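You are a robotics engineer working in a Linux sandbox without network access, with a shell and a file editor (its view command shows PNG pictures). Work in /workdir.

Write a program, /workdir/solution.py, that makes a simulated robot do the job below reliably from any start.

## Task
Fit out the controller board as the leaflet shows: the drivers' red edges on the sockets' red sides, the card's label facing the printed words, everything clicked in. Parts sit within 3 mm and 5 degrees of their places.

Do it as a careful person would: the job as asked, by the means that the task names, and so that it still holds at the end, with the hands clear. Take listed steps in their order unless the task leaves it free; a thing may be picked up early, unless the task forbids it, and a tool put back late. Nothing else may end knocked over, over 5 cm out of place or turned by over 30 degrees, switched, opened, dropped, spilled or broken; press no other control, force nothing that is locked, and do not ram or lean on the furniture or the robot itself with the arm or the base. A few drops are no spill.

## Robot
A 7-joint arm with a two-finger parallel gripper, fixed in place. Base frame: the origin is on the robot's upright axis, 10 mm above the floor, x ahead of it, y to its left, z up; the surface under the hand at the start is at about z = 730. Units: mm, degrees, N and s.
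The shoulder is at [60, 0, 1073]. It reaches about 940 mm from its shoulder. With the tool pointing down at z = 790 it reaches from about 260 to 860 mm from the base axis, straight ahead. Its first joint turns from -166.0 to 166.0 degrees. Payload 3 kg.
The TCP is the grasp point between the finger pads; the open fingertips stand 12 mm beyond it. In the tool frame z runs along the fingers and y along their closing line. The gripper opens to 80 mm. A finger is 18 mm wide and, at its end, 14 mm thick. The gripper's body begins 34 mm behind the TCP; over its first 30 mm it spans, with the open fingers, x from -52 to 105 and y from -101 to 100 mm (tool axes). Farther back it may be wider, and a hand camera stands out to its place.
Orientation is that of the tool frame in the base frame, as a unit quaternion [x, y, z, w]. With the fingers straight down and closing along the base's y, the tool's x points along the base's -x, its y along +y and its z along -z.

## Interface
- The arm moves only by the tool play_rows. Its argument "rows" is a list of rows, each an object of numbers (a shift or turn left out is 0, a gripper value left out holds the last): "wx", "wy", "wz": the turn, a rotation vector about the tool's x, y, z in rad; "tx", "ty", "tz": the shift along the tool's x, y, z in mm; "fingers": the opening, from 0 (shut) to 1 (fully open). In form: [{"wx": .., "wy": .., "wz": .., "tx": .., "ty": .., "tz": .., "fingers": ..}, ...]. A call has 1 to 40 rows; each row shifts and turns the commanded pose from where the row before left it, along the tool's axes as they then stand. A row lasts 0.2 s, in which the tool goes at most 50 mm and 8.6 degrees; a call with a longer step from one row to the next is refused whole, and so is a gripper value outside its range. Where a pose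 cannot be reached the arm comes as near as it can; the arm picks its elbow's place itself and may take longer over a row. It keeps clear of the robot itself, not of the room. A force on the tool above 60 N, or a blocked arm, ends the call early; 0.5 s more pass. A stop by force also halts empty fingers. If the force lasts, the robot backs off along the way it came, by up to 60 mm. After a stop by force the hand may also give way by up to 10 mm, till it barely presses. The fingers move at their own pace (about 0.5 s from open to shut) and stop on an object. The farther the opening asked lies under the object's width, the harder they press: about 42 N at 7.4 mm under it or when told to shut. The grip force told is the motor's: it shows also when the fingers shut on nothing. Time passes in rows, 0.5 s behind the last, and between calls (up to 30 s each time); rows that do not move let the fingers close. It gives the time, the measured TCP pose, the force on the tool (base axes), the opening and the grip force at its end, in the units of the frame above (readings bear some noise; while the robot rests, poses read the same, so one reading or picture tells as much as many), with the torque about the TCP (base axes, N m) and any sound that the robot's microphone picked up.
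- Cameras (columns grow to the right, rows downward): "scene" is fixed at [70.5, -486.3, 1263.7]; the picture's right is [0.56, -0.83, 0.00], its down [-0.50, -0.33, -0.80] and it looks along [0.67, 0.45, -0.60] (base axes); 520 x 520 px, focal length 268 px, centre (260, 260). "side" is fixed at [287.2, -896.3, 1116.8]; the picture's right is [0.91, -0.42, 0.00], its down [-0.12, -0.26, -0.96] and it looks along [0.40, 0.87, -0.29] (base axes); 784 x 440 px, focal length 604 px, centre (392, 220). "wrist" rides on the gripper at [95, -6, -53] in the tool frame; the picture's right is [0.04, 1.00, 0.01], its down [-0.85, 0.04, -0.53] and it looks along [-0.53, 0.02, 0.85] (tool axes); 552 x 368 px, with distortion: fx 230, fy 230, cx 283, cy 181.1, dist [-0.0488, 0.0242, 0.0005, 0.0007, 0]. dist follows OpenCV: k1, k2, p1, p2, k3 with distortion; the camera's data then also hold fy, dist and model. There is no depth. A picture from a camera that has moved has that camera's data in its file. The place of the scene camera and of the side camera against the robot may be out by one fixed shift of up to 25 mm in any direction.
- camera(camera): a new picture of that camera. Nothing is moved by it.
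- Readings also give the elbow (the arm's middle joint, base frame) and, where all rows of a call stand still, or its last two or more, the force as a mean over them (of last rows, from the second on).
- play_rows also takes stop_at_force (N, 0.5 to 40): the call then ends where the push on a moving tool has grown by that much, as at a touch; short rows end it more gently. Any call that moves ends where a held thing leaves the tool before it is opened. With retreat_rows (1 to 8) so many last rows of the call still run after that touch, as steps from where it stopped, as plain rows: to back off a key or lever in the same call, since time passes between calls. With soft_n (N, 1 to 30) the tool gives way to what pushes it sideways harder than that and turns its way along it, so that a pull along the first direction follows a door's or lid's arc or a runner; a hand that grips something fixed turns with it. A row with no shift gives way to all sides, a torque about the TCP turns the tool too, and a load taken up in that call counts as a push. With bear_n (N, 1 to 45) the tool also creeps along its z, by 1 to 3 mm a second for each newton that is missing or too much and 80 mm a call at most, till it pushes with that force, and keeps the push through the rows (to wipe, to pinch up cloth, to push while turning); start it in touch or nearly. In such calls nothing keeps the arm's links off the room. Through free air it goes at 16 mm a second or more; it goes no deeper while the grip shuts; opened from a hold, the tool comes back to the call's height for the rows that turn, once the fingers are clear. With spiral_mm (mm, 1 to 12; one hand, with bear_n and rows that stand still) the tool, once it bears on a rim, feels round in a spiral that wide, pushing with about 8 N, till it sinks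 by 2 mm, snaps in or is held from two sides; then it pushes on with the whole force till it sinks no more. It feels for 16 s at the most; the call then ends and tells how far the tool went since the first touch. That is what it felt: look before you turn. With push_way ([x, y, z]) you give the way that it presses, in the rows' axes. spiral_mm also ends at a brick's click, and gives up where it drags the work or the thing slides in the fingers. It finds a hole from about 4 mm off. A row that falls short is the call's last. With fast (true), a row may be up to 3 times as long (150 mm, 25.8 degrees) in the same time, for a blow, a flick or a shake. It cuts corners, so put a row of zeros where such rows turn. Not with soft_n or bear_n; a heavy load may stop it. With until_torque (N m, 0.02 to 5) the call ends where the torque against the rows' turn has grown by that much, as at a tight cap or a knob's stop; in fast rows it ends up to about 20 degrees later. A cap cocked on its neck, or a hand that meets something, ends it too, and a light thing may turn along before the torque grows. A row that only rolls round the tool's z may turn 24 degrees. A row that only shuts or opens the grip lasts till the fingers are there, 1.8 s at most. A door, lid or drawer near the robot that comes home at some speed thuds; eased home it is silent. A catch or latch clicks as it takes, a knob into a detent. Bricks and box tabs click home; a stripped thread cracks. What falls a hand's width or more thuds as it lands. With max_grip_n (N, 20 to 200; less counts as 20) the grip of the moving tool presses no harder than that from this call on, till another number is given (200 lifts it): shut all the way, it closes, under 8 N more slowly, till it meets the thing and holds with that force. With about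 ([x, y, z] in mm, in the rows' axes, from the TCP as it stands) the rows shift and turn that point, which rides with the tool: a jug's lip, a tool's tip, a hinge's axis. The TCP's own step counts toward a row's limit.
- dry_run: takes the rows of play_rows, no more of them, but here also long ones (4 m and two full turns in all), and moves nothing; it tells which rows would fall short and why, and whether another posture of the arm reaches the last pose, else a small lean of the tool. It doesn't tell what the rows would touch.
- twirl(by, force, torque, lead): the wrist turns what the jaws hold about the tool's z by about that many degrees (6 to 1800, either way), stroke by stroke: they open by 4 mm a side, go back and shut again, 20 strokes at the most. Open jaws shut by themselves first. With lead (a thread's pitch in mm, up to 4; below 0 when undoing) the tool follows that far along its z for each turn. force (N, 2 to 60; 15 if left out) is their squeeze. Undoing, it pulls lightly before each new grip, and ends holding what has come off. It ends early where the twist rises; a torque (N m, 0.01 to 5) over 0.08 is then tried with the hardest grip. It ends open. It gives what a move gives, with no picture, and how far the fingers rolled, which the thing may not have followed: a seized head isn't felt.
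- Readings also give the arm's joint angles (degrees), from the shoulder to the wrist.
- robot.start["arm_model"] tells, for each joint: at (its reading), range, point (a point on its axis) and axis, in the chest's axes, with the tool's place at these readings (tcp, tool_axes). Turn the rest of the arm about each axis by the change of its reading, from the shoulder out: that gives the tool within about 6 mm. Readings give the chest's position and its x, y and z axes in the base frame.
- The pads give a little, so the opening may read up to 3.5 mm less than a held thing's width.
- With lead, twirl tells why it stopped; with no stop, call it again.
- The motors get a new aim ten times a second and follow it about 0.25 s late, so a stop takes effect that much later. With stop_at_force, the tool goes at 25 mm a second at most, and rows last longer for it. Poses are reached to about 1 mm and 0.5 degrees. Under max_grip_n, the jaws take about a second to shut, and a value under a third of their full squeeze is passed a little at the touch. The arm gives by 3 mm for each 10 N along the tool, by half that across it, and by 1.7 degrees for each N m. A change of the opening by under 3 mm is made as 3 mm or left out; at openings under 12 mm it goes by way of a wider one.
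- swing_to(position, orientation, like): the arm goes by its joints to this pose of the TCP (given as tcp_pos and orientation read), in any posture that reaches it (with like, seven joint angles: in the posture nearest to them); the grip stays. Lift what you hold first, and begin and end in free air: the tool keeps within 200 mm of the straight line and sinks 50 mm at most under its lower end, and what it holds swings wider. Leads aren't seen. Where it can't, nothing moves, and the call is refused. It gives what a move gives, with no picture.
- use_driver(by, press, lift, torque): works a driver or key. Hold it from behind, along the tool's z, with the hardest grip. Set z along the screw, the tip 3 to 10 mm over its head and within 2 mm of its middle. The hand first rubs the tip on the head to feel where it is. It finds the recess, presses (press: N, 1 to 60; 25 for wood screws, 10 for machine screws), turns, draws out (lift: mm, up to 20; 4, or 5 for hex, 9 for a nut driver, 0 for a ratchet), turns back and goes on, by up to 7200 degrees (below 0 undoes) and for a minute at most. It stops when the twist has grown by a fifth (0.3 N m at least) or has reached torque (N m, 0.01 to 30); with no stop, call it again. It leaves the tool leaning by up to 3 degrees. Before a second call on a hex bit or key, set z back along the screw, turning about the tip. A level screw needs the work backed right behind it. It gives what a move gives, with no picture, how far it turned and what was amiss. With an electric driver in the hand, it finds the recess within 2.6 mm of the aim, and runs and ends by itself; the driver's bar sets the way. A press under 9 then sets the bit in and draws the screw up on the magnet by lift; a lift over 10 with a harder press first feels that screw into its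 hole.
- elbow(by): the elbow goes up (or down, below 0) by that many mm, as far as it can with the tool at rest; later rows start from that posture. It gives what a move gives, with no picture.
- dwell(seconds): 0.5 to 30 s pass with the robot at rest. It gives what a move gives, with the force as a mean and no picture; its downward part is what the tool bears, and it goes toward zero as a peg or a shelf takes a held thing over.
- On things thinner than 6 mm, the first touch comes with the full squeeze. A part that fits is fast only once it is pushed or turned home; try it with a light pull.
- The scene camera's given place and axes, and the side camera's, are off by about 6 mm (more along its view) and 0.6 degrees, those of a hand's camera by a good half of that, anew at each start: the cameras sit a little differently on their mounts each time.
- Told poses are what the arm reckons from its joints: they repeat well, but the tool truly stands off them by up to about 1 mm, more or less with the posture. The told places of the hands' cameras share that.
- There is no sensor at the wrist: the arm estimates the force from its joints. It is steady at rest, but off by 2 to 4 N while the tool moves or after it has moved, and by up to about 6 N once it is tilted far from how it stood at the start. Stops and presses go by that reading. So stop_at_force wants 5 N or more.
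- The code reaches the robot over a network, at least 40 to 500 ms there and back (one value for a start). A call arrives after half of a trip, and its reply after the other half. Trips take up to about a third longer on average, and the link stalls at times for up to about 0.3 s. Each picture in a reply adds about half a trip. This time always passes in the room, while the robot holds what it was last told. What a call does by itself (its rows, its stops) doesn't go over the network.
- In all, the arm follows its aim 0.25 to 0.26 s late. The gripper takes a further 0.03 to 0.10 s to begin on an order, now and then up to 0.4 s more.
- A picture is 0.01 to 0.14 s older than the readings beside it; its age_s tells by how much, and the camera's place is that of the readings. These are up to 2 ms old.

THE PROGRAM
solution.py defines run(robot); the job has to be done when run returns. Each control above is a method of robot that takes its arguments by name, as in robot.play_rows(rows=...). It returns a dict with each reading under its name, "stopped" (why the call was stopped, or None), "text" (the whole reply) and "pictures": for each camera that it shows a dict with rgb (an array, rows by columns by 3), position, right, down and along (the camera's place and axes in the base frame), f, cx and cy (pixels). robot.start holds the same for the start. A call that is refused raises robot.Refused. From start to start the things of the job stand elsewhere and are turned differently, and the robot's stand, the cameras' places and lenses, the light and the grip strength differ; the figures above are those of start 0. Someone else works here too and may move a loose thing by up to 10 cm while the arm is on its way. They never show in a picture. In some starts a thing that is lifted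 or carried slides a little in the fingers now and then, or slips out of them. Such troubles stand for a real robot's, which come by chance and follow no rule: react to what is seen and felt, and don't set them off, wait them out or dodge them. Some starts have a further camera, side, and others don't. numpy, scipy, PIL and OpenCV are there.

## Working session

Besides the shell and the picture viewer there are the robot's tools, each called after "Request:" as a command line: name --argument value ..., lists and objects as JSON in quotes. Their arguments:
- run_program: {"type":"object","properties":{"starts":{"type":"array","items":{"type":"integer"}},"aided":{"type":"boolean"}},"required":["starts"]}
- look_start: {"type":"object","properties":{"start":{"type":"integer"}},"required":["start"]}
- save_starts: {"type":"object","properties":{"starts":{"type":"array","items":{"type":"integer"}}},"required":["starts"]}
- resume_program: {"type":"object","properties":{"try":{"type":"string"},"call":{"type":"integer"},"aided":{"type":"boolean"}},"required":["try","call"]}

Start 0 reads:
t: 0.0
tcp_pos: [461.0, -152.2, 1010.8]
orientation: [0.001, 1.0, 0.0, 0.0]
wrist_force: [0.0, 0.0, 0.0]
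wrist_torque: [0.0, 0.0, 0.0]
width: 80.0
gripper_force: 0.1
joint angles: [3.7, -17.5, -24.2, 145.6, -9.2, 50.8, -13.7]
elbow: [39.2, -35.1, 1397.3]
chest position: [-0.1, 0.0, 1073.0]
chest axes: [[1.0, 0.0, 0.0], [0.0, 1.0, 0.0], [0.0, 0.0, 1.0]]
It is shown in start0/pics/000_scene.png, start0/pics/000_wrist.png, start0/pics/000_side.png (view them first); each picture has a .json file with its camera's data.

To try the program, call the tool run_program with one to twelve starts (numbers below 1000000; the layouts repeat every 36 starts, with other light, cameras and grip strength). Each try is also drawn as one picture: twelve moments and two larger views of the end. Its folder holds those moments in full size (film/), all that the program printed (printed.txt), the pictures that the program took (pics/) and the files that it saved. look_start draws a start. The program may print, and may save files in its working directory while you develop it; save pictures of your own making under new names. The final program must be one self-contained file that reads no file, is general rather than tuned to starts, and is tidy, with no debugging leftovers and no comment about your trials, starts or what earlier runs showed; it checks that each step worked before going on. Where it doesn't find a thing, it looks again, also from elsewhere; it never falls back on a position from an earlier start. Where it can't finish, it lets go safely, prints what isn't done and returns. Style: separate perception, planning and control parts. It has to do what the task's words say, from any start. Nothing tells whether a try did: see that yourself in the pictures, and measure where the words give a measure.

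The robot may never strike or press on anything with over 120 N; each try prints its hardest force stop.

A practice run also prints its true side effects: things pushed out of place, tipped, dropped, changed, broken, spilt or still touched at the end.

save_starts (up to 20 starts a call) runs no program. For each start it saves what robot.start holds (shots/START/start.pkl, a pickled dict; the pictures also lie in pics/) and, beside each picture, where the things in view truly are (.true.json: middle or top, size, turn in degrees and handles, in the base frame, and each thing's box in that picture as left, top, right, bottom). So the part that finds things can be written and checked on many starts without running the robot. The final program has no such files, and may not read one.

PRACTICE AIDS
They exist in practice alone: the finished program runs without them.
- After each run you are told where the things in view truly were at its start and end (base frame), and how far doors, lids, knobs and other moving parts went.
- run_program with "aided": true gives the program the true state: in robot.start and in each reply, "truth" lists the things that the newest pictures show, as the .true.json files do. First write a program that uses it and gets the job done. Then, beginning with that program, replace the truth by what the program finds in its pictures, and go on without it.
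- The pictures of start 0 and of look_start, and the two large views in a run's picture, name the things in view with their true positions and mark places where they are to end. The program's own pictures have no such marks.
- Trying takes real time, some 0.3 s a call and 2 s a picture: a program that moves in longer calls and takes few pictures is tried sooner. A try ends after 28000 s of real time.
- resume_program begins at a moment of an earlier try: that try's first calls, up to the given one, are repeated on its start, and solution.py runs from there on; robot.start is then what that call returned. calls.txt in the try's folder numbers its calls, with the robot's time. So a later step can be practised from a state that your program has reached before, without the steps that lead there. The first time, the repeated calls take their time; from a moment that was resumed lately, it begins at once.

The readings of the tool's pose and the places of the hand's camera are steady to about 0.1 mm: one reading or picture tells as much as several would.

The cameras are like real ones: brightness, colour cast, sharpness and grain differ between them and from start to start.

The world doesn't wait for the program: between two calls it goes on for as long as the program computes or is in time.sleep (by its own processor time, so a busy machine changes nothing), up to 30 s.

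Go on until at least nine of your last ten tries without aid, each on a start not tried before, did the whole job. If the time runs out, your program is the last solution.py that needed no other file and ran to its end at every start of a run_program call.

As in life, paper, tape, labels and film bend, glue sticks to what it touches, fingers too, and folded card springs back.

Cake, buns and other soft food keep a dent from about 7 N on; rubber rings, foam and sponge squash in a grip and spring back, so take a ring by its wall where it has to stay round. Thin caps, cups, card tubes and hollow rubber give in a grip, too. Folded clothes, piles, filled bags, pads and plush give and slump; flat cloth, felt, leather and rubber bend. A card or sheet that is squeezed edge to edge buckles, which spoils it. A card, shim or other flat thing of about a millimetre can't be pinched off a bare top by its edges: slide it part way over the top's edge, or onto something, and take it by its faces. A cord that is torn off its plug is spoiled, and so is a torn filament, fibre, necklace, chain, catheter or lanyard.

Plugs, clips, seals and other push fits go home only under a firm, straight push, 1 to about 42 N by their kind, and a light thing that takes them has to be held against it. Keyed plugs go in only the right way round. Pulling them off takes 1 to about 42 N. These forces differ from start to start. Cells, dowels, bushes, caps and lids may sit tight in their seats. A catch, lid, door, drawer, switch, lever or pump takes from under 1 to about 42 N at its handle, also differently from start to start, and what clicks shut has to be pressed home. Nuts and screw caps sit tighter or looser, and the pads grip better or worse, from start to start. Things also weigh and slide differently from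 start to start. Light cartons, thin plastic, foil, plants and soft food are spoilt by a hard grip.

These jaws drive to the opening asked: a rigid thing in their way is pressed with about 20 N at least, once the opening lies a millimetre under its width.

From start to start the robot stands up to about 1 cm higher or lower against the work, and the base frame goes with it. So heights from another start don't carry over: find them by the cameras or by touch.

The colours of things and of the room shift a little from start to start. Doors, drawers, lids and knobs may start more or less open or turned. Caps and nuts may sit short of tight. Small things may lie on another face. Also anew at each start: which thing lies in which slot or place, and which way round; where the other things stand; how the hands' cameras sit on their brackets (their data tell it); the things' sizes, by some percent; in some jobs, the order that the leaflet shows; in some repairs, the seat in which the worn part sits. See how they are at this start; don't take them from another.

```bash
cd /workdir; ls -laR . | head -50; cat start0/pics/*.json; nproc; free -g; python3 -c "import cv2, numpy, scipy; print(cv2.__version__, numpy.__version__, scipy.__version__)"
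```

```text
.:
total 16
drwxr-xr-x  4 agent agent 4096 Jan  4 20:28 .
drwxr-xr-x 22 root  root  4096 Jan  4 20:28 ..
drwxr-xr-x  2 agent agent 4096 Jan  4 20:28 pics
drwxr-xr-x  3 agent agent 4096 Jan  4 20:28 start0

./pics:
total 8
drwxr-xr-x 2 agent agent 4096 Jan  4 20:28 .
drwxr-xr-x 4 agent agent 4096 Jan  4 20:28 ..

./start0:
total 12
drwxr-xr-x 3 agent agent 4096 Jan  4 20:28 .
drwxr-xr-x 4 agent agent 4096 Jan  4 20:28 ..
drwxr-xr-x 2 agent agent 4096 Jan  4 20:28 pics

./start0/pics:
total 1108
drwxr-xr-x 2 agent agent   4096 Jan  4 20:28 .
drwxr-xr-x 3 agent agent   4096 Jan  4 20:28 ..
-rw-r--r-- 1 agent agent    195 Jan  1  1970 000_scene.json
-rw-r--r-- 1 agent agent 362384 Jan  1  1970 000_scene.png
-rw-r--r-- 1 agent agent    197 Jan  1  1970 000_side.json
-rw-r--r-- 1 agent agent 471854 Jan  1  1970 000_side.png
-rw-r--r-- 1 agent agent    275 Jan  1  1970 000_wrist.json
-rw-r--r-- 1 agent agent 270348 Jan  1  1970 000_wrist.png
{"position": [70.5, -486.3, 1263.7], "right": [0.5553, -0.8317, 0.0], "down": [-0.4972, -0.332, -0.8016], "along": [0.6667, 0.4451, -0.5978], "f": 267.5, "cx": 260.0, "cy": 260.0, "age_s": 0.032}{"position": [287.2, -896.3, 1116.8], "right": [0.9072, -0.4206, 0.0], "down": [-0.1219, -0.2628, -0.9571], "along": [0.4026, 0.8683, -0.2897], "f": 604.4, "cx": 392.0, "cy": 220.0, "age_s": 0.024}{"position": [366.0, -157.7, 1062.4], "right": [-0.0431, 0.9991, -0.0069], "down": [0.8471, 0.0402, 0.5299], "along": [0.5296, 0.0169, -0.848], "f": 230.0, "cx": 283.0, "cy": 181.1, "fy": 230.0, "dist": [-0.0488, 0.0242, 0.0005, 0.0007, 0], "model": "radial", "age_s": 0.029}2
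               total        used        free      shared  buff/cache   available
Mem:               3           0           3           0           0           3
Swap:              0           0           0
4.12.0 2.3.5 1.16.1
```

View /workdir/start0/pics/000_scene.png

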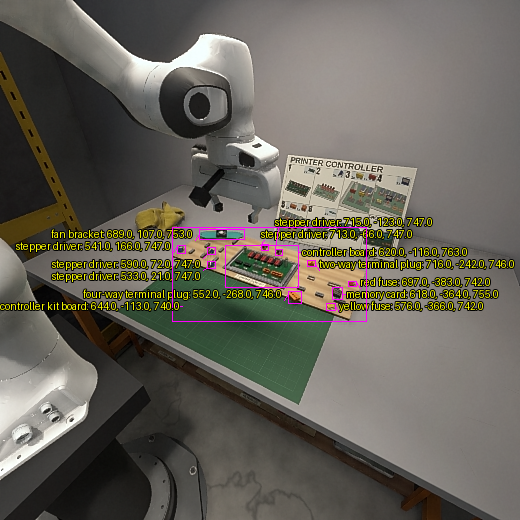

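View /workdir/start0/pics/000_wrist.png

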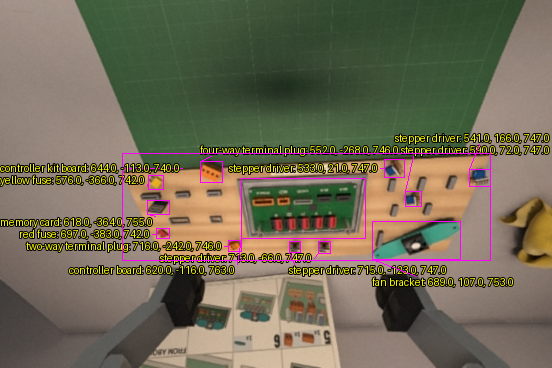

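View /workdir/start0/pics/000_side.png

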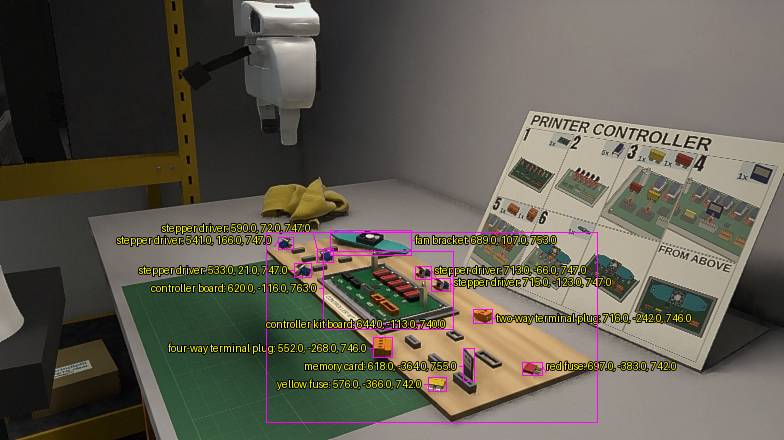

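Request:
save_starts --starts '[0,1,2,3,4,5,6,7,8,9,10,11,12,13,14,15,16,17,18,19]'

```text
shots/0: start.pkl, pics/000_scene.true.json, pics/000_wrist.true.json, pics/000_side.true.json
shots/1: start.pkl, pics/000_scene.true.json, pics/000_wrist.true.json, pics/000_side.true.json
shots/2: start.pkl, pics/000_scene.true.json, pics/000_wrist.true.json, pics/000_side.true.json
shots/3: start.pkl, pics/000_scene.true.json, pics/000_wrist.true.json, pics/000_side.true.json
shots/4: start.pkl, pics/000_scene.true.json, pics/000_wrist.true.json, pics/000_side.true.json
shots/5: start.pkl, pics/000_scene.true.json, pics/000_wrist.true.json, pics/000_side.true.json
shots/6: start.pkl, pics/000_scene.true.json, pics/000_wrist.true.json, pics/000_side.true.json
shots/7: start.pkl, pics/000_scene.true.json, pics/000_wrist.true.json, pics/000_side.true.json
shots/8: start.pkl, pics/000_scene.true.json, pics/000_wrist.true.json, pics/000_side.true.json
shots/9: start.pkl, pics/000_scene.true.json, pics/000_wrist.true.json, pics/000_side.true.json
shots/10: start.pkl, pics/000_scene.true.json, pics/000_wrist.true.json, pics/000_side.true.json
shots/11: start.pkl, pics/000_scene.true.json, pics/000_wrist.true.json, pics/000_side.true.json
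shots/12: start.pkl, pics/000_scene.true.json, pics/000_wrist.true.json, pics/000_side.true.json
shots/13: start.pkl, pics/000_scene.true.json, pics/000_wrist.true.json, pics/000_side.true.json
shots/14: start.pkl, pics/000_scene.true.json, pics/000_wrist.true.json, pics/000_side.true.json
shots/15: start.pkl, pics/000_scene.true.json, pics/000_wrist.true.json, pics/000_side.true.json
shots/16: start.pkl, pics/000_scene.true.json, pics/000_wrist.true.json, pics/000_side.true.json
shots/17: start.pkl, pics/000_scene.true.json, pics/000_wrist.true.json, pics/000_side.true.json
shots/18: start.pkl, pics/000_scene.true.json, pics/000_wrist.true.json, pics/000_side.true.json
shots/19: start.pkl, pics/000_scene.true.json, pics/000_wrist.true.json, pics/000_side.true.json
```

Request:
look_start --start 1

```text
t: 0.0
tcp_pos: [389.4, 127.6, 1056.2]
orientation: [0.0, 1.0, 0.0, 0.0]
wrist_force: [0.0, 0.0, 0.0]
wrist_torque: [0.0, 0.0, 0.0]
width: 80.0
gripper_force: 0.0
joint angles: [26.0, -34.3, -4.6, 153.7, -3.0, 60.5, 23.7]
elbow: [-35.9, -54.1, 1379.8]
chest position: [-0.0, 0.1, 1072.9]
chest axes: [[1.0, -0.0001, 0.0], [0.0001, 1.0, 0.0], [0.0, 0.0, 1.0]]
pictures: runs/002_start1/pics/000_scene.png, runs/002_start1/pics/000_wrist.png, runs/002_start1/pics/000_side.png
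```

```bash
cd /workdir; ls shots/0 shots/0/pics; cat shots/0/pics/000_wrist.true.json; echo; python3 -c "
import pickle
d=pickle.load(open('shots/0/start.pkl','rb'))
for k,v in d.items():
    if k=='pictures':
        for c,p in v.items():
            print(c,{a:(b if a!='rgb' else b.shape) for a,b in p.items()})
    else: print(k,v)
"; pip list 2>/dev/null; which gcc g++ cc
```

```text
shots/0:
pics
start.pkl

shots/0/pics:
000_scene.json
000_scene.png
000_scene.true.json
000_side.json
000_side.png
000_side.true.json
000_wrist.json
000_wrist.png
000_wrist.true.json
{"time_s": 0.0, "things": [{"name": "stepper driver", "centre": [590.0, 72.0, 747.0], "size": [15.0, 20.0, 23.0], "yaw": -66.0, "tilt": 104, "foot_top_z": [736.0, 757.0], "box": [405, 191, 421, 206]}, {"name": "stepper driver", "centre": [533.0, 21.0, 747.0], "size": [15.0, 20.0, 23.0], "yaw": -44.0, "tilt": 104, "foot_top_z": [736.0, 757.0], "box": [384, 159, 404, 177]}, {"name": "stepper driver", "centre": [541.0, 166.0, 747.0], "size": [15.0, 20.0, 23.0], "yaw": -162.0, "tilt": 104, "foot_top_z": [736.0, 757.0], "box": [469, 169, 490, 186]}, {"name": "stepper driver", "centre": [713.0, -66.0, 747.0], "size": [15.0, 20.0, 23.0], "yaw": -6.0, "tilt": 104, "foot_top_z": [736.0, 757.0], "box": [318, 241, 330, 253]}, {"name": "stepper driver", "centre": [715.0, -123.0, 747.0], "size": [15.0, 20.0, 23.0], "yaw": -1.0, "tilt": 104, "foot_top_z": [736.0, 757.0], "box": [289, 241, 300, 252]}, {"name": "red fuse", "centre": [697.0, -383.0, 742.0], "size": [19.0, 5.0, 19.0], "yaw": -145.0, "tilt": 88, "foot_top_z": [739.0, 745.0], "box": [156, 228, 169, 238]}, {"name": "yellow fuse", "centre": [576.0, -366.0, 742.0], "size": [19.0, 5.0, 19.0], "yaw": 138.0, "tilt": 88, "foot_top_z": [739.0, 745.0], "box": [148, 175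, 163, 189]}, {"name": "memory card", "centre": [618.0, -364.0, 755.0], "size": [24.0, 2.0, 32.0], "yaw": -97.0, "tilt": 0, "foot_top_z": [739.0, 771.0], "box": [147, 200, 169, 214]}, {"name": "two-way terminal plug", "centre": [716.0, -242.0, 746.0], "size": [15.0, 13.0, 22.0], "yaw": 22.0, "tilt": 90, "foot_top_z": [739.0, 752.0], "box": [228, 240, 241, 251]}, {"name": "four-way terminal plug", "centre": [552.0, -268.0, 746.0], "size": [30.0, 13.0, 22.0], "yaw": -116.0, "tilt": 90, "foot_top_z": [739.0, 752.0], "box": [200, 161, 222, 182]}, {"name": "fan bracket", "centre": [689.0, 107.0, 753.0], "size": [163.0, 44.0, 14.0], "yaw": 129.0, "tilt": 6, "foot_top_z": [739.0, 768.0], "box": [372, 221, 460, 259]}, {"name": "controller board", "centre": [620.0, -116.0, 763.0], "size": [199.0, 115.0, 47.0], "yaw": -84.0, "tilt": 0, "foot_top_z": [739.0, 786.0], "box": [241, 178, 365, 238]}, {"name": "controller kit board", "centre": [644.0, -113.0, 740.0], "size": [596.0, 219.0, 19.0], "yaw": -84.0, "tilt": 0, "foot_top_z": [730.0, 749.0], "box": [122, 153, 490, 260]}]}
stopped None
text t: 0.0
tcp_pos: [461.0, -152.2, 1010.8]
orientation: [0.001, 1.0, 0.0, 0.0]
wrist_force: [0.0, 0.0, 0.0]
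wrist_torque: [0.0, 0.0, 0.0]
width: 80.0
gripper_force: 0.1
joint angles: [3.7, -17.5, -24.2, 145.6, -9.2, 50.8, -13.7]
elbow: [39.2, -35.1, 1397.3]
chest position: [-0.1, 0.0, 1073.0]
chest axes: [[1.0, 0.0, 0.0], [0.0, 1.0, 0.0], [0.0, 0.0, 1.0]]
t 0.0
tcp_pos [461.0, -152.2, 1010.8]
orientation [0.001, 1.0, 0.0, 0.0]
wrist_force [0.0, 0.0, 0.0]
wrist_torque [0.0, 0.0, 0.0]
width 80.0
gripper_force 0.1
joint angles [3.7, -17.5, -24.2, 145.6, -9.2, 50.8, -13.7]
elbow [39.2, -35.1, 1397.3]
chest position [-0.1, 0.0, 1073.0]
chest axes [[1.0, 0.0, 0.0], [0.0, 1.0, 0.0], [0.0, 0.0, 1.0]]
scene {'position': array([  70.5, -486.3, 1263.7]), 'right': array([ 0.5553, -0.8317,  0.    ]), 'down': array([-0.4972, -0.332 , -0.8016]), 'along': array([ 0.6667,  0.4451, -0.5978]), 'f': 267.5, 'cx': 260.0, 'cy': 260.0, 'age_s': 0.032, 'rgb': (520, 520, 3)}
wrist {'position': array([ 366. , -157.7, 1062.4]), 'right': array([-0.0431,  0.9991, -0.0069]), 'down': array([0.8471, 0.0402, 0.5299]), 'along': array([ 0.5296,  0.0169, -0.848 ]), 'f': 230.0, 'cx': 283.0, 'cy': 181.1, 'fy': 230.0, 'dist': array([-0.0488,  0.0242,  0.0005,  0.0007,  0.    ]), 'model': 'radial', 'age_s': 0.029, 'rgb': (368, 552, 3)}
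side {'position': array([ 287.2, -896.3, 1116.8]), 'right': array([ 0.9072, -0.4206,  0.    ]), 'down': array([-0.1219, -0.2628, -0.9571]), 'along': array([ 0.4026,  0.8683, -0.2897]), 'f': 604.4, 'cx': 392.0, 'cy': 220.0, 'age_s': 0.024, 'rgb': (440, 784, 3)}
arm_model {'at': [3.66, -17.47, -24.22, 145.55, -9.16, 50.79, -13.69], 'range': [[-164.0, 164.0], [-99.0, 99.0], [-164.0, 164.0], [6.0, 174.0], [-164.0, 164.0], [-33.0, 179.0], [-209.0, 119.0]], 'point': [[60.0, 0.0, 0.0], [60.0, 0.0, 0.0], [-34.7, -6.1, 301.4], [39.1, -35.3, 324.0], [375.1, -131.0, 144.6], [375.1, -131.0, 144.6], [460.6, -151.9, 37.6]], 'axis': [[0.0, 0.0, 1.0], [-0.0639, 0.998, 0.0], [-0.2996, -0.0192, 0.9539], [0.3322, 0.9351, 0.1232], [0.753, -0.1843, -0.6317], [0.2376, 0.9714, -0.0002], [0.0005, -0.0004, -1.0]], 'slides': [False, False, False, False, False, False, False], 'tcp': [460.7, -152.0, -62.4], 'tool_axes': [[-1.0, 0.0009, -0.0005], [0.0009, 1.0, -0.0004], [0.0005, -0.0004, -1.0]]}which: no gcc in (/usr/local/sbin:/usr/local/bin:/usr/sbin:/usr/bin:/sbin:/bin)
which: no g++ in (/usr/local/sbin:/usr/local/bin:/usr/sbin:/usr/bin:/sbin:/bin)
which: no cc in (/usr/local/sbin:/usr/local/bin:/usr/sbin:/usr/bin:/sbin:/bin)
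```

View /workdir/runs/002_start1/pics/000_side.png

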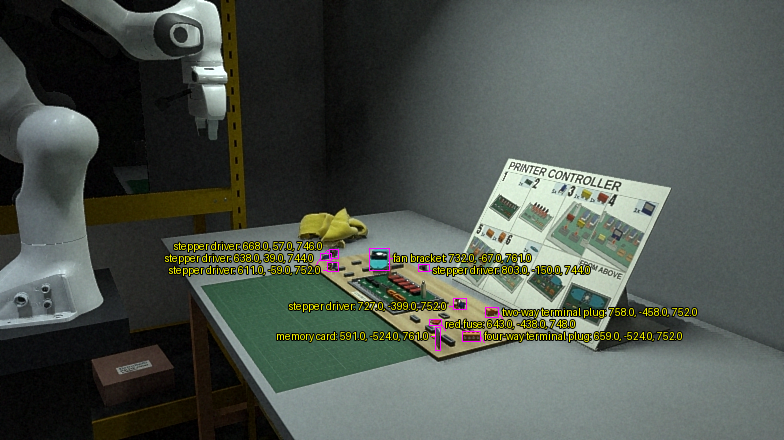

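View /workdir/runs/002_start1/pics/000_wrist.png

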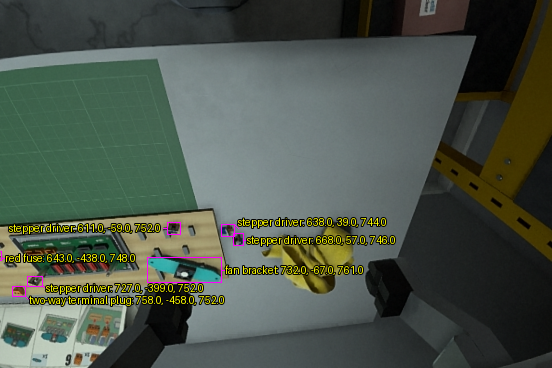

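Request:
save_starts --starts '[20,21,22,23,24,25,26,27,28,29,30,31,32,33,34,35,36,37,38,39]'

```text
shots/20: start.pkl, pics/000_scene.true.json, pics/000_wrist.true.json, pics/000_side.true.json
shots/21: start.pkl, pics/000_scene.true.json, pics/000_wrist.true.json, pics/000_side.true.json
shots/22: start.pkl, pics/000_scene.true.json, pics/000_wrist.true.json, pics/000_side.true.json
shots/23: start.pkl, pics/000_scene.true.json, pics/000_wrist.true.json, pics/000_side.true.json
shots/24: start.pkl, pics/000_scene.true.json, pics/000_wrist.true.json, pics/000_side.true.json
shots/25: start.pkl, pics/000_scene.true.json, pics/000_wrist.true.json, pics/000_side.true.json
shots/26: start.pkl, pics/000_scene.true.json, pics/000_wrist.true.json, pics/000_side.true.json
shots/27: start.pkl, pics/000_scene.true.json, pics/000_wrist.true.json, pics/000_side.true.json
shots/28: start.pkl, pics/000_scene.true.json, pics/000_wrist.true.json, pics/000_side.true.json
shots/29: start.pkl, pics/000_scene.true.json, pics/000_wrist.true.json, pics/000_side.true.json
shots/30: start.pkl, pics/000_scene.true.json, pics/000_wrist.true.json, pics/000_side.true.json
shots/31: start.pkl, pics/000_scene.true.json, pics/000_wrist.true.json, pics/000_side.true.json
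shots/32: start.pkl, pics/000_scene.true.json, pics/000_wrist.true.json, pics/000_side.true.json
shots/33: start.pkl, pics/000_scene.true.json, pics/000_wrist.true.json, pics/000_side.true.json
shots/34: start.pkl, pics/000_scene.true.json, pics/000_wrist.true.json, pics/000_side.true.json
shots/35: start.pkl, pics/000_scene.true.json, pics/000_wrist.true.json, pics/000_side.true.json
shots/36: start.pkl, pics/000_scene.true.json, pics/000_wrist.true.json, pics/000_side.true.json
shots/37: start.pkl, pics/000_scene.true.json, pics/000_wrist.true.json, pics/000_side.true.json
shots/38: start.pkl, pics/000_scene.true.json, pics/000_wrist.true.json, pics/000_side.true.json
shots/39: start.pkl, pics/000_scene.true.json, pics/000_wrist.true.json, pics/000_side.true.json
```

```bash
cd /workdir; cat > /tmp/a.py <<'E'
import json,glob,pickle,numpy as np
for s in range(40):
    th={}
    for f in glob.glob(f'shots/{s}/pics/*.true.json'):
        for t in json.load(open(f))['things']:
            th[(t['name'],tuple(t['centre']))]=t
    d=pickle.load(open(f'shots/{s}/start.pkl','rb'))
    kb=[t for t in th.values() if t['name']=='controller kit board']
    cb=[t for t in th.values() if t['name']=='controller board']
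    print(s,d['tcp_pos'],[ (k,v['rgb'].shape[:2],round(v['f'])) for k,v in d['pictures'].items()],[(t['centre'],t['yaw'],t['size']) for t in kb+cb])
    print('    ',' '.join(f"{t['name'][:4]}:{t['tilt']}" for t in sorted(th.values(),key=lambda t:t['name']) if 'board' not in t['name']))
E
python3 /tmp/a.py
```

```text
0 [461.0, -152.2, 1010.8] [('scene', (520, 520), 268), ('wrist', (368, 552), 230), ('side', (440, 784), 604)] [([644.0, -113.0, 740.0], -84.0, [596.0, 219.0, 19.0]), ([620.0, -116.0, 763.0], -84.0, [199.0, 115.0, 47.0])]
     fan :6 four:90 memo:0 red :88 step:104 step:104 step:104 step:104 step:104 two-:90 yell:88
1 [389.4, 127.6, 1056.2] [('scene', (520, 520), 199), ('wrist', (368, 552), 238), ('side', (440, 784), 604)] []
     fan :1 four:90 memo:0 red :88 step:104 step:104 step:104 step:104 step:104 two-:90 yell:88
2 [251.3, 482.3, 993.6] [('scene', (520, 520), 236), ('wrist', (368, 552), 228), ('side', (440, 784), 604)] [([594.0, 392.0, 754.0], -40.0, [570.0, 209.0, 18.0]), ([579.0, 374.0, 775.0], -40.0, [190.0, 110.0, 45.0])]Traceback (most recent call last):
  File "/tmp/a.py", line 11, in <module>
    print('    ',' '.join(f"{t['name'][:4]}:{t['tilt']}" for t in sorted(th.values(),key=lambda t:t['name']) if 'board' not in t['name']))
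                 ~~~~~~~~^^^^^^^^^^^^^^^^^^^^^^^^^^^^^^^^^^^^^^^^^^^^^^^^^^^^^^^^^^^^^^^^^^^^^^^^^^^^^^^^^^^^^^^^^^^^^^^^^^^^^^^^^^^^^^^^
  File "/tmp/a.py", line 11, in <genexpr>
    print('    ',' '.join(f"{t['name'][:4]}:{t['tilt']}" for t in sorted(th.values(),key=lambda t:t['name']) if 'board' not in t['name']))
                                             ~^^^^^^^^
KeyError: 'tilt'
```

```bash
cd /workdir; sed -i "s/t\['tilt'\]/t.get('tilt','-')/; s/t\['yaw'\]/t.get('yaw')/" /tmp/a.py; python3 /tmp/a.py; cat shots/2/pics/000_scene.true.json
```

```text
0 [461.0, -152.2, 1010.8] [('scene', (520, 520), 268), ('wrist', (368, 552), 230), ('side', (440, 784), 604)] [([644.0, -113.0, 740.0], -84.0, [596.0, 219.0, 19.0]), ([620.0, -116.0, 763.0], -84.0, [199.0, 115.0, 47.0])]
     fan :6 four:90 memo:0 red :88 step:104 step:104 step:104 step:104 step:104 two-:90 yell:88
1 [389.4, 127.6, 1056.2] [('scene', (520, 520), 199), ('wrist', (368, 552), 238), ('side', (440, 784), 604)] []
     fan :1 four:90 memo:0 red :88 step:104 step:104 step:104 step:104 step:104 two-:90 yell:88
2 [251.3, 482.3, 993.6] [('scene', (520, 520), 236), ('wrist', (368, 552), 228), ('side', (440, 784), 604)] [([594.0, 392.0, 754.0], -40.0, [570.0, 209.0, 18.0]), ([579.0, 374.0, 775.0], -40.0, [190.0, 110.0, 45.0])]
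     fan :0 four:90 memo:0 red :88 step:104 step:104 step:104 step:0 step:104 two-:90 yell:88 yell:-
3 [441.8, 273.2, 1079.6] [('scene', (520, 520), 235), ('wrist', (368, 552), 194), ('side', (440, 784), 604)] []
     fan :0 four:90 memo:0 red :88 step:104 step:104 step:180 step:104 step:180 two-:90 yell:118 yell:-
4 [443.2, 235.7, 1097.8] [('scene', (520, 520), 257), ('wrist', (368, 552), 216), ('side', (440, 784), 604)] [([536.0, 447.0, 752.0], -47.0, [573.0, 210.0, 18.0]), ([519.0, 431.0, 774.0], -47.0, [191.0, 111.0, 45.0])]
     fan :0 four:90 memo:0 red :88 step:104 step:180 step:104 step:104 step:104 two-:90 yell:88
5 [403.0, -41.1, 1089.5] [('scene', (520, 520), 240), ('wrist', (368, 552), 190), ('side', (440, 784), 578)] []
     fan :0 four:90 memo:0 red :88 step:0 step:180 step:104 step:104 step:104 two-:180 yell:88
6 [475.1, 98.0, 1035.5] [('scene', (520, 520), 223), ('wrist', (368, 552), 196), ('side', (440, 784), 604)] []
     fan :0 four:90 memo:0 red :88 step:104 step:104 step:104 step:104 step:180 two-:90 yell:88
7 [353.8, 332.8, 1062.2] [('scene', (520, 520), 230), ('wrist', (368, 552), 237), ('side', (440, 784), 604)] [([603.0, 394.0, 743.0], -44.0, [573.0, 210.0, 18.0]), ([587.0, 378.0, 765.0], -44.0, [191.0, 111.0, 45.0])]
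     fan :0 four:90 memo:0 red :88 step:104 step:104 step:104 step:104 step:104 two-:90 yell:88
8 [440.0, 155.4, 1002.1] [('scene', (520, 520), 253), ('wrist', (368, 552), 260), ('side', (440, 784), 604)] []
     fan :0 four:108 memo:0 red :88 step:0 step:104 step:104 step:180 step:104 two-:90 yell:88 yell:-
9 [495.9, -4.1, 1023.9] [('scene', (520, 520), 202), ('wrist', (368, 552), 210), ('side', (440, 784), 604)] [([607.0, 280.0, 754.0], -85.0, [584.0, 214.0, 18.0]), ([584.0, 278.0, 777.0], -85.0, [195.0, 113.0, 46.0])]
     cont:0 fan :0 four:90 memo:0 red :119 step:104 step:104 step:104 step:104 step:104 two-:90 yell:88
10 [406.9, -200.3, 1043.1] [('scene', (520, 520), 223), ('wrist', (368, 552), 233), ('side', (440, 784), 604)] [([606.0, -14.0, 744.0], -87.0, [586.0, 215.0, 19.0]), ([583.0, -15.0, 767.0], -87.0, [195.0, 113.0, 46.0])]
     fan :0 four:90 memo:0 red :88 step:104 step:104 step:180 step:180 step:104 two-:90 yell:88
11 [439.8, 228.6, 995.3] [('scene', (520, 520), 205), ('wrist', (368, 552), 204), ('side', (440, 784), 604)] []
     fan :0 four:90 memo:0 red :88 step:104 step:109 step:104 step:104 step:180 two-:90 yell:88 yell:-
12 [402.2, 90.2, 1078.7] [('scene', (520, 520), 244), ('wrist', (368, 552), 202), ('side', (440, 784), 604)] [([627.0, 299.0, 777.0], -46.0, [198.0, 115.0, 47.0])]
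     fan :0 four:90 memo:0 red :88 step:104 step:104 step:104 step:104 step:104 two-:90 yell:88
13 [441.0, 203.0, 1065.6] [('scene', (520, 520), 241), ('wrist', (368, 552), 230), ('side', (440, 784), 600)] []
     fan :0 four:180 memo:0 red :88 step:78 step:180 step:78 step:104 step:104 two-:97 yell:88 yell:-
14 [467.8, 130.6, 1050.3] [('scene', (520, 520), 210), ('wrist', (368, 552), 231), ('side', (440, 784), 604)] [([683.0, 97.0, 753.0], -90.0, [555.0, 203.0, 18.0]), ([660.0, 97.0, 774.0], -90.0, [185.0, 107.0, 43.0])]
     fan :0 four:90 memo:0 red :88 step:180 step:104 step:104 step:104 step:104 two-:90 yell:88
15 [226.0, 471.5, 1026.2] [('scene', (520, 520), 197), ('wrist', (368, 552), 186), ('side', (440, 784), 604)] [([568.0, 374.0, 777.0], -40.0, [189.0, 109.0, 44.0])]
     fan :0 four:90 memo:0 red :88 step:104 step:104 step:104 step:104 step:104 two-:180 yell:88 yell:-
16 [483.5, -41.7, 1050.4] [('scene', (520, 520), 198), ('wrist', (368, 552), 206), ('side', (440, 784), 604)] [([614.0, -259.0, 748.0], -92.0, [571.0, 210.0, 18.0]), ([591.0, -258.0, 770.0], -92.0, [190.0, 110.0, 45.0])]
     fan :0 four:90 memo:0 red :88 step:104 step:67 step:104 step:147 step:104 two-:90 yell:88 yell:-
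17 [485.0, -4.1, 1016.3] [('scene', (520, 520), 249), ('wrist', (368, 552), 229), ('side', (440, 784), 604)] [([645.0, -144.0, 750.0], -86.0, [582.0, 213.0, 18.0]), ([622.0, -146.0, 772.0], -86.0, [194.0, 112.0, 46.0])]
     fan :0 four:90 memo:0 red :88 step:104 step:104 step:104 step:104 step:104 two-:90 yell:88
18 [477.5, -87.5, 1029.7] [('scene', (520, 520), 259), ('wrist', (368, 552), 245), ('side', (440, 784), 604)] []
     fan :6 four:90 memo:0 red :88 step:104 step:104 step:104 step:104 step:104 two-:90 yell:88
19 [403.4, 181.0, 1002.5] [('scene', (520, 520), 241), ('wrist', (368, 552), 223), ('side', (440, 784), 604)] []
     fan :0 four:90 memo:0 red :88 step:104 step:104 step:180 step:71 step:104 two-:90 yell:87 yell:-
20 [389.6, 241.5, 1049.4] [('scene', (520, 520), 205), ('wrist', (368, 552), 196), ('side', (440, 784), 604)] []
     fan :0 four:90 memo:0 red :88 step:104 step:104 step:104 step:104 step:104 two-:90 yell:88 yell:-
21 [397.0, -278.7, 1023.9] [('scene', (520, 520), 266), ('wrist', (368, 552), 199), ('side', (440, 784), 604)] [([574.0, -393.0, 750.0], -97.0, [565.0, 207.0, 18.0]), ([551.0, -391.0, 772.0], -97.0, [188.0, 109.0, 44.0])]
     fan :0 four:90 memo:0 red :88 step:104 step:104 step:104 step:104 step:107 two-:90 yell:88
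22 [371.3, 109.2, 1079.4] [('scene', (520, 520), 200), ('wrist', (368, 552), 247), ('side', (440, 784), 604)] []
     fan :0 four:90 memo:0 red :88 step:104 step:104 step:104 step:180 step:104 two-:90 yell:88
23 [472.0, 111.9, 1017.9] [('scene', (520, 520), 266), ('wrist', (368, 552), 236), ('side', (440, 784), 604)] []
     fan :0 four:90 memo:0 red :88 step:104 step:0 step:104 step:104 step:104 two-:90 yell:88 yell:-
24 [475.8, 271.1, 1055.8] [('scene', (520, 520), 254), ('wrist', (368, 552), 250), ('side', (440, 784), 604)] [([622.0, 370.0, 751.0], -42.0, [599.0, 220.0, 19.0]), ([606.0, 352.0, 774.0], -42.0, [200.0, 116.0, 47.0])]
     fan :0 four:90 memo:0 red :87 step:104 step:0 step:104 step:104 step:107 two-:90 yell:88
25 [432.8, 218.2, 1014.2] [('scene', (520, 520), 212), ('wrist', (368, 552), 230), ('side', (440, 784), 604)] [([605.0, 353.0, 757.0], -41.0, [583.0, 214.0, 18.0]), ([589.0, 335.0, 779.0], -41.0, [194.0, 113.0, 46.0])]
     fan :0 four:90 memo:0 red :88 step:104 step:104 step:104 step:180 step:104 two-:90 yell:88
26 [523.9, 164.7, 997.1] [('scene', (520, 520), 269), ('wrist', (368, 552), 221), ('side', (440, 784), 604)] [([609.0, 335.0, 756.0], -46.0, [598.0, 219.0, 19.0]), ([592.0, 318.0, 779.0], -46.0, [199.0, 116.0, 47.0])]
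     fan :0 four:90 memo:0 red :88 step:104 step:109 step:104 step:0 step:104 two-:90 yell:88
27 [474.7, -32.9, 1017.2] [('scene', (520, 520), 252), ('wrist', (368, 552), 239), ('side', (440, 784), 604)] [([609.0, -325.0, 752.0], -88.0, [586.0, 215.0, 19.0]), ([586.0, -325.0, 774.0], -88.0, [195.0, 113.0, 46.0])]
     fan :0 four:90 memo:0 red :88 step:104 step:104 step:104 step:75 step:0 two-:90 yell:88 yell:-
28 [138.5, 361.8, 995.4] [('scene', (520, 520), 254), ('wrist', (368, 552), 223), ('side', (440, 784), 604)] []
     fan :0 four:90 memo:0 red :88 step:104 step:104 step:104 step:180 step:180 two-:90 yell:88
29 [393.1, 117.5, 1086.1] [('scene', (520, 520), 204), ('wrist', (368, 552), 228), ('side', (440, 784), 604)] []
     fan :0 four:90 memo:0 red :88 step:104 step:104 step:104 step:180 step:104 two-:90 yell:88 yell:-
30 [422.8, 237.8, 1034.5] [('scene', (520, 520), 228), ('wrist', (368, 552), 232), ('side', (440, 784), 604)] [([698.0, 240.0, 747.0], -46.0, [577.0, 212.0, 18.0]), ([681.0, 224.0, 769.0], -46.0, [192.0, 112.0, 45.0])]
     fan :0 four:90 memo:0 red :88 step:104 step:83 step:119 step:104 step:104 two-:90 yell:88
31 [316.0, -254.0, 987.1] [('scene', (520, 520), 244), ('wrist', (368, 552), 243), ('side', (440, 784), 604)] [([607.0, -131.0, 747.0], -83.0, [576.0, 211.0, 18.0]), ([584.0, -134.0, 769.0], -83.0, [192.0, 111.0, 45.0])]
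     fan :0 four:90 memo:0 red :88 step:104 step:180 step:104 step:180 step:104 two-:90 yell:88
32 [402.3, 99.7, 1005.1] [('scene', (520, 520), 204), ('wrist', (368, 552), 248), ('side', (440, 784), 604)] [([571.0, 383.0, 745.0], -46.0, [561.0, 206.0, 18.0]), ([555.0, 368.0, 767.0], -46.0, [187.0, 108.0, 44.0])]
     fan :0 four:90 memo:0 red :88 step:104 step:104 step:104 step:104 step:104 two-:90 yell:88
33 [340.1, -280.7, 1014.5] [('scene', (520, 520), 240), ('wrist', (368, 552), 230), ('side', (440, 784), 604)] [([597.0, -264.0, 753.0], -87.0, [563.0, 206.0, 18.0]), ([575.0, -266.0, 774.0], -87.0, [188.0, 109.0, 44.0])]
     fan :0 four:90 memo:0 red :118 step:180 step:180 step:104 step:104 step:104 two-:90 yell:88
34 [460.9, -150.8, 1040.0] [('scene', (520, 520), 219), ('wrist', (368, 552), 218), ('side', (440, 784), 584)] [([587.0, -228.0, 756.0], -93.0, [556.0, 204.0, 18.0]), ([565.0, -227.0, 777.0], -93.0, [185.0, 108.0, 44.0])]
     fan :0 four:90 memo:0 red :88 step:180 step:104 step:104 step:68 step:104 two-:90 yell:88
35 [457.8, -77.3, 1066.8] [('scene', (520, 520), 213), ('wrist', (368, 552), 216), ('side', (440, 784), 578)] [([575.0, -282.0, 752.0], -96.0, [555.0, 203.0, 18.0]), ([553.0, -280.0, 774.0], -96.0, [185.0, 107.0, 43.0])]
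     fan :0 four:90 memo:0 red :88 step:104 step:104 step:104 step:180 step:104 two-:90 yell:88
36 [397.6, 203.4, 1039.1] [('scene', (520, 520), 194), ('wrist', (368, 552), 226), ('side', (440, 784), 604)] []
     fan :6 four:90 memo:0 red :88 step:104 step:104 step:104 step:104 step:104 two-:90 yell:88 yell:-
37 [459.1, 248.6, 1009.9] [('scene', (520, 520), 207), ('wrist', (368, 552), 223), ('side', (440, 784), 604)] [([673.0, 291.0, 746.0], -46.0, [577.0, 212.0, 18.0]), ([657.0, 275.0, 768.0], -46.0, [192.0, 112.0, 45.0])]
     fan :1 four:90 memo:0 red :88 step:104 step:104 step:104 step:104 step:104 two-:90 yell:88
38 [106.2, 368.7, 1010.0] [('scene', (520, 520), 182), ('wrist', (368, 552), 211), ('side', (440, 784), 604)] []
     fan :0 four:90 memo:0 red :88 step:104 step:104 step:104 step:104 step:104 two-:90 yell:88
39 [253.5, -294.0, 1016.8] [('scene', (520, 520), 183), ('wrist', (368, 552), 221), ('side', (440, 784), 604)] []
     fan :0 four:90 memo:0 red :88 step:104 step:104 step:180 step:104 step:180 two-:90 yell:88
{"time_s": 0.0, "things": [{"name": "stepper driver", "centre": [363.0, 541.0, 760.0], "size": [15.0, 19.0, 22.0], "yaw": -29.0, "tilt": 104, "foot_top_z": [750.0, 770.0], "box": [262, 318, 274, 328]}, {"name": "stepper driver", "centre": [338.0, 482.0, 760.0], "size": [15.0, 19.0, 22.0], "yaw": -162.0, "tilt": 104, "foot_top_z": [750.0, 770.0], "box": [265, 290, 276, 300]}, {"name": "stepper driver", "centre": [389.0, 464.0, 760.0], "size": [15.0, 19.0, 22.0], "yaw": 61.0, "tilt": 104, "foot_top_z": [750.0, 770.0], "box": [243, 289, 252, 299]}, {"name": "stepper driver", "centre": [576.0, 561.0, 756.0], "size": [15.0, 19.0, 22.0], "yaw": 14.0, "tilt": 0, "foot_top_z": [745.0, 766.0], "box": [167, 356, 178, 369]}, {"name": "stepper driver", "centre":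 [607.0, 508.0, 760.0], "size": [15.0, 19.0, 22.0], "yaw": -156.0, "tilt": 104, "foot_top_z": [750.0, 770.0], "box": [147, 335, 160, 348]}, {"name": "red fuse", "centre": [838.0, 222.0, 747.0], "size": [18.0, 5.0, 18.0], "yaw": -51.0, "tilt": 88, "foot_top_z": [744.0, 750.0], "box": [50, 253, 58, 261]}, {"name": "yellow fuse", "centre": [776.0, 210.0, 755.0], "size": [18.0, 5.0, 18.0], "yaw": -149.0, "tilt": 88, "foot_top_z": [753.0, 758.0], "box": [73, 243, 82, 250]}, {"name": "memory card", "centre": [734.0, 200.0, 768.0], "size": [23.0, 2.0, 30.0], "yaw": 157.0, "tilt": 0, "foot_top_z": [753.0, 784.0], "box": [83, 232, 99, 239]}, {"name": "two-way terminal plug", "centre": [747.0, 351.0, 759.0], "size": [14.0, 12.0, 21.0], "yaw": -128.0, "tilt": 90, "foot_top_z": [753.0, 765.0], "box": [81, 288, 94, 297]}, {"name": "four-way terminal plug", "centre": [835.0, 289.0, 759.0], "size": [29.0, 12.0, 21.0], "yaw": 144.0, "tilt": 90, "foot_top_z": [753.0, 765.0], "box": [39, 273, 58, 285]}, {"name": "fan bracket", "centre": [486.0, 558.0, 769.0], "size": [156.0, 42.0, 13.0], "yaw": -40.0, "tilt": 0, "foot_top_z": [763.0, 776.0], "box": [180, 327, 250, 369]}, {"name": "yellow towel", "centre": [252.0, 752.0, 769.0], "corners": [[195.0, 840.0, 753.0], [164.0, 698.0, 745.0], [328.0, 654.0, 747.0], [328.0, 810.0, 749.0]], "top_z": 829.0, "own_corners": [[195.0, 840.0, 753.0], [192.0, 711.0, 745.0], [328.0, 654.0, 747.0], [248.0, 821.0, 760.0]], "lies_open": 0.2, "box": [300, 359, 411, 469]}, {"name": "controller board", "centre": [579.0, 374.0, 775.0], "size": [190.0, 110.0, 45.0], "yaw": -40.0, "tilt": 0, "foot_top_z": [753.0, 798.0], "box": [112, 248, 206, 319]}, {"name": "controller kit board", "centre": [594.0, 392.0, 754.0], "size": [570.0, 209.0, 18.0], "yaw": -40.0, "tilt":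 0, "foot_top_z": [745.0, 763.0], "box": [33, 219, 284, 391]}]}
```

```bash
mkdir -p /workdir/dev; cd /workdir; cat > dev/base0.py <<'E'
import numpy as np, pickle, time
from scipy.spatial.transform import Rotation as Rot

def unit(v):
    v=np.asarray(v,float); return v/np.linalg.norm(v)
def Rz(d): return Rot.from_euler('z',d,degrees=True).as_matrix()
def Rx(d): return Rot.from_euler('x',d,degrees=True).as_matrix()
def Ry(d): return Rot.from_euler('y',d,degrees=True).as_matrix()
DOWN=np.diag([-1.,1,-1])
class Arm:
    def __init__(s,robot):
        s.r=robot; s.take(robot.start); s.n=0
    def take(s,o):
        s.o=o; s.p=np.array(o['tcp_pos'],float); s.R=Rot.from_quat(o['orientation']).as_matrix(); return o
    def rows(s,p,R,step=45,turn=8):
        d=np.asarray(p)-s.p; w=Rot.from_matrix(s.R.T@R).as_rotvec()
        n=max(1,int(np.ceil(max(np.linalg.norm(d)/step,np.degrees(np.linalg.norm(w))/turn))))
        rows=[];Rc=s.R
        for i in range(n):
            t=Rc.T@d/n
            rows.append(dict(tx=t[0],ty=t[1],tz=t[2],wx=w[0]/n,wy=w[1]/n,wz=w[2]/n))
            Rc=Rc@Rot.from_rotvec(w/n).as_matrix()
        return rows
    def go(s,p,R=None,**k):
        R=s.R if R is None else R
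        o=s.take(s.r.play_rows(rows=s.rows(p,R),**k))
        print('go',np.round(p,1),'err',np.round(s.p-p,2),np.round(np.degrees(Rot.from_matrix(s.R@R.T).as_rotvec()),2),o['stopped'],o['wrist_force'],o['joint angles'],list(o.get('pictures',{})))
        return o
    def shot(s,name,cam='wrist'):
        o=s.r.camera(camera=cam)
        pickle.dump(dict(o,arm=(s.p,s.R)),open(name+'.pkl','wb'))
        return o
E
cat dev/base0.py > solution.py; cat >> solution.py <<'E'
def run(robot):
    a=Arm(robot)
    w=robot.start['pictures']['wrist']
    cp=a.R.T@(w['position']-a.p); cR=a.R.T@np.array([w['right'],w['down'],w['along']]).T
    def view(target,dirn,dist,name,yaw=None):
        dirn=unit(dirn)
        h=np.array([np.cos(np.radians(yaw)),np.sin(np.radians(yaw)),0]) if yaw is not None else unit([dirn[0],dirn[1],0])
        right=np.cross([0,0,1],h); down=np.cross(dirn,right)
        R=np.array([right,down,dirn]).T@cR.T
        R=Rot.from_matrix(R).as_matrix()
        p=np.array(target)-dirn*dist-R@cp
        o=a.go(p,R); 
        if name=='leaf0': print(o['text'])
        o=a.shot(name)
        if name=='leaf0': print(o['text'], o.keys())
    view([830,-100,840],[1,0.1,-0.8],260,'leaf0')
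    view([830,-170,880],[1,0.1,-0.8],170,'leaf1')
    view([820,-30,880],[1,0.1,-0.8],170,'leaf2')
    view([780,-30,790],[1,0.1,-1],170,'leaf3')
    view([790,-170,790],[1,0.1,-1],170,'leaf4')
    view([620,-116,750],[0,0,-1],190,'board0',6)
    view([620,-116,750],[0.5,0.05,-1],150,'board1',6)
    view([620,-320,740],[0,0,-1],190,'right',6)
    view([620,90,740],[0,0,-1],190,'left',6)
E
```

```text
(no output)
```

Request:
run_program --starts '[0]' --aided true

```text
start 0: the program ran to its end; ended at 21 s after 18 calls; force stops 0; side effects: none; picture: runs/004_start0/film.png
truly, at the start (base frame, mm): stepper driver middle [590.0, 72.0, 747.0], turned -66.0 degrees; stepper driver middle [533.0, 21.0, 747.0], turned -44.0 degrees; stepper driver middle [541.0, 166.0, 747.0], turned -162.0 degrees; stepper driver middle [713.0, -66.0, 747.0], turned -6.0 degrees; stepper driver middle [715.0, -123.0, 747.0], turned -1.0 degrees; red fuse middle [697.0, -383.0, 742.0], turned -145.0 degrees; yellow fuse middle [576.0, -366.0, 742.0], turned 138.0 degrees; memory card middle [618.0, -364.0, 755.0], turned -97.0 degrees; two-way terminal plug middle [716.0, -242.0, 746.0], turned 22.0 degrees; four-way terminal plug middle [552.0, -268.0, 746.0], turned -116.0 degrees; fan bracket middle [689.0, 107.0, 753.0], turned 129.0 degrees; controller board middle [620.0, -116.0, 763.0], turned -84.0 degrees; controller kit board middle [644.0, -113.0, 740.0], turned -84.0 degrees
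truly, at the end (base frame, mm): stepper driver middle [590.0, 72.0, 747.0], turned -66.0 degrees; stepper driver middle [533.0, 21.0, 747.0], turned -44.0 degrees; stepper driver middle [541.0, 166.0, 747.0], turned -162.0 degrees; stepper driver middle [713.0, -66.0, 747.0], turned -6.0 degrees; stepper driver middle [715.0, -123.0, 747.0], turned -1.0 degrees; red fuse middle [697.0, -383.0, 742.0], turned -145.0 degrees; yellow fuse middle [576.0, -366.0, 742.0], turned 138.0 degrees; memory card middle [618.0, -364.0, 755.0], turned -97.0 degrees; two-way terminal plug middle [716.0, -242.0, 746.0], turned 22.0 degrees; four-way terminal plug middle [552.0, -268.0, 746.0], turned -116.0 degrees; fan bracket middle [689.0, 107.0, 753.0], turned 129.0 degrees; controller kit board middle [644.0, -113.0, 740.0], turned -84.0 degrees; controller board middle [620.0, -116.0, 763.0], turned -84.0 degrees; yellow towel middle [650.0, 383.0, 755.0], its own corners [[671.0, 486.0, 739.0], [578.0, 396.0, 731.0], [636.0, 260.0, 733.0], [695.0, 436.0, 746.0]], 20% lying open; controller leaflet middle [936.0, -234.0, 863.0], turned -77.0 degrees
go [ 733.8 -107.9  985. ] err [ 0.11  0.55 -0.72] [0.13 0.3  0.09] None [-0.3, -0.6, -0.2] [6.5, 21.6, -17.1, 109.3, 21.3, 33.1, -27.9] []
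t: 2.1
tcp_pos: [733.9, -107.3, 984.3]
orientation: [-0.028, 0.986, 0.017, 0.166]
wrist_force: [-0.3, -0.6, -0.2]
wrist_torque: [-0.03, -0.25, -0.16]
width: 80.0
gripper_force: 0.1
joint angles: [6.5, 21.6, -17.1, 109.3, 21.3, 33.1, -27.9]
elbow: [251.0, -2.8, 1338.0]
joints allow a turn about the tool's z of: [170.0, -230.0]
chest position: [-0.1, 0.0, 1073.0]
chest axes: [[1.0, 0.0, 0.0], [0.0, 1.0, 0.0], [0.0, 0.0, 1.0]]
taken dict_keys(['stopped', 'text', 'taken', 'truth', 'pictures'])
go [ 803.9 -170.8  969. ] err [-0.06  0.64  1.43] [-0.22  0.04  0.14] None [-0.2, 0.3, 0.6] [-1.3, 36.4, -15.4, 87.7, 23.8, 40.5, -31.7] []
go [793.9 -30.8 969. ] err [ 0.14 -1.16 -0.27] [-0.05 -0.53 -0.07] None [0.8, -1.0, 0.3] [12.7, 31.2, -17.5, 97.6, 20.8, 34.0, -19.5] []
go [763.8 -29.9 881.3] err [-0.39  0.05 -0.11] [ 0.16 -0.12 -0.04] None [1.0, 0.7, 0.2] [11.9, 36.1, -15.8, 101.1, 21.1, 32.3, -19.8] []
go [ 773.8 -169.9  881.3] err [-0.29  1.05  0.29] [0.25 0.11 0.09] None [-0.4, 0.8, 0.1] [-1.7, 40.8, -14.2, 92.0, 22.8, 37.8, -31.7] []
go [ 672.9 -108.7  845.8] err [-0.08 -0.23  0.77] [-0.46 -0.14 -0.07] None [-0.9, -0.3, 1.4] [7.4, 50.7, -21.2, 76.5, 7.3, 86.3, -16.7] []
go [ 642.3 -111.7  823.8] err [-0.18 -0.35 -0.64] [ 0.39  0.42 -0.06] None [-0.4, 2.6, 0.7] [8.2, 32.9, -19.5, 112.8, 14.5, 42.5, -23.4] []
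go [ 672.9 -312.7  835.8] err [ 0.32 -0.53  0.47] [-0.18  0.09  0.08] None [-1.8, 0.8, 1.0] [-11.0, 67.1, -24.2, 49.0, 5.8, 94.4, -30.9] []
go [672.9  97.3 835.8] err [0.82 1.67 0.17] [-0.29 -0.02  0.12] None [-1.4, -1.6, -0.2] [19.2, 51.3, -14.9, 74.8, 11.8, 87.7, -0.9] []
```

```bash
cd /workdir; ls -R runs/004_start0 | head -80; cat runs/004_start0/calls.txt
```

```text
runs/004_start0:
board0.pkl
board1.pkl
calls.txt
film
film.png
leaf0.pkl
leaf1.pkl
leaf2.pkl
leaf3.pkl
leaf4.pkl
left.pkl
pics
printed.txt
right.pkl
solution.py

runs/004_start0/film:
00_0s.png
01_0s.png
02_6s.png
03_6s.png
04_6s.png
05_13s.png
06_13s.png
07_21s.png
08_21s.png
09_21s.png
10_21s.png
11_21s.png

runs/004_start0/pics:
000_scene.json
000_scene.png
000_side.json
000_side.png
000_wrist.json
000_wrist.png
002_wrist.json
002_wrist.png
004_wrist.json
004_wrist.png
007_wrist.json
007_wrist.png
009_wrist.json
009_wrist.png
011_wrist.json
011_wrist.png
014_wrist.json
014_wrist.png
016_wrist.json
016_wrist.png
018_wrist.json
018_wrist.png
021_wrist.json
021_wrist.png
1 2.1 s play_rows
2 2.4 s camera
3 4.0 s play_rows
4 4.3 s camera
5 6.1 s play_rows
6 6.4 s camera
7 8.0 s play_rows
8 8.3 s camera
9 10.0 s play_rows
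10 10.3 s camera
11 12.7 s play_rows
12 13.0 s camera
13 14.8 s play_rows
14 15.1 s camera
15 17.2 s play_rows
16 17.6 s camera
17 20.5 s play_rows
18 20.8 s camera
```

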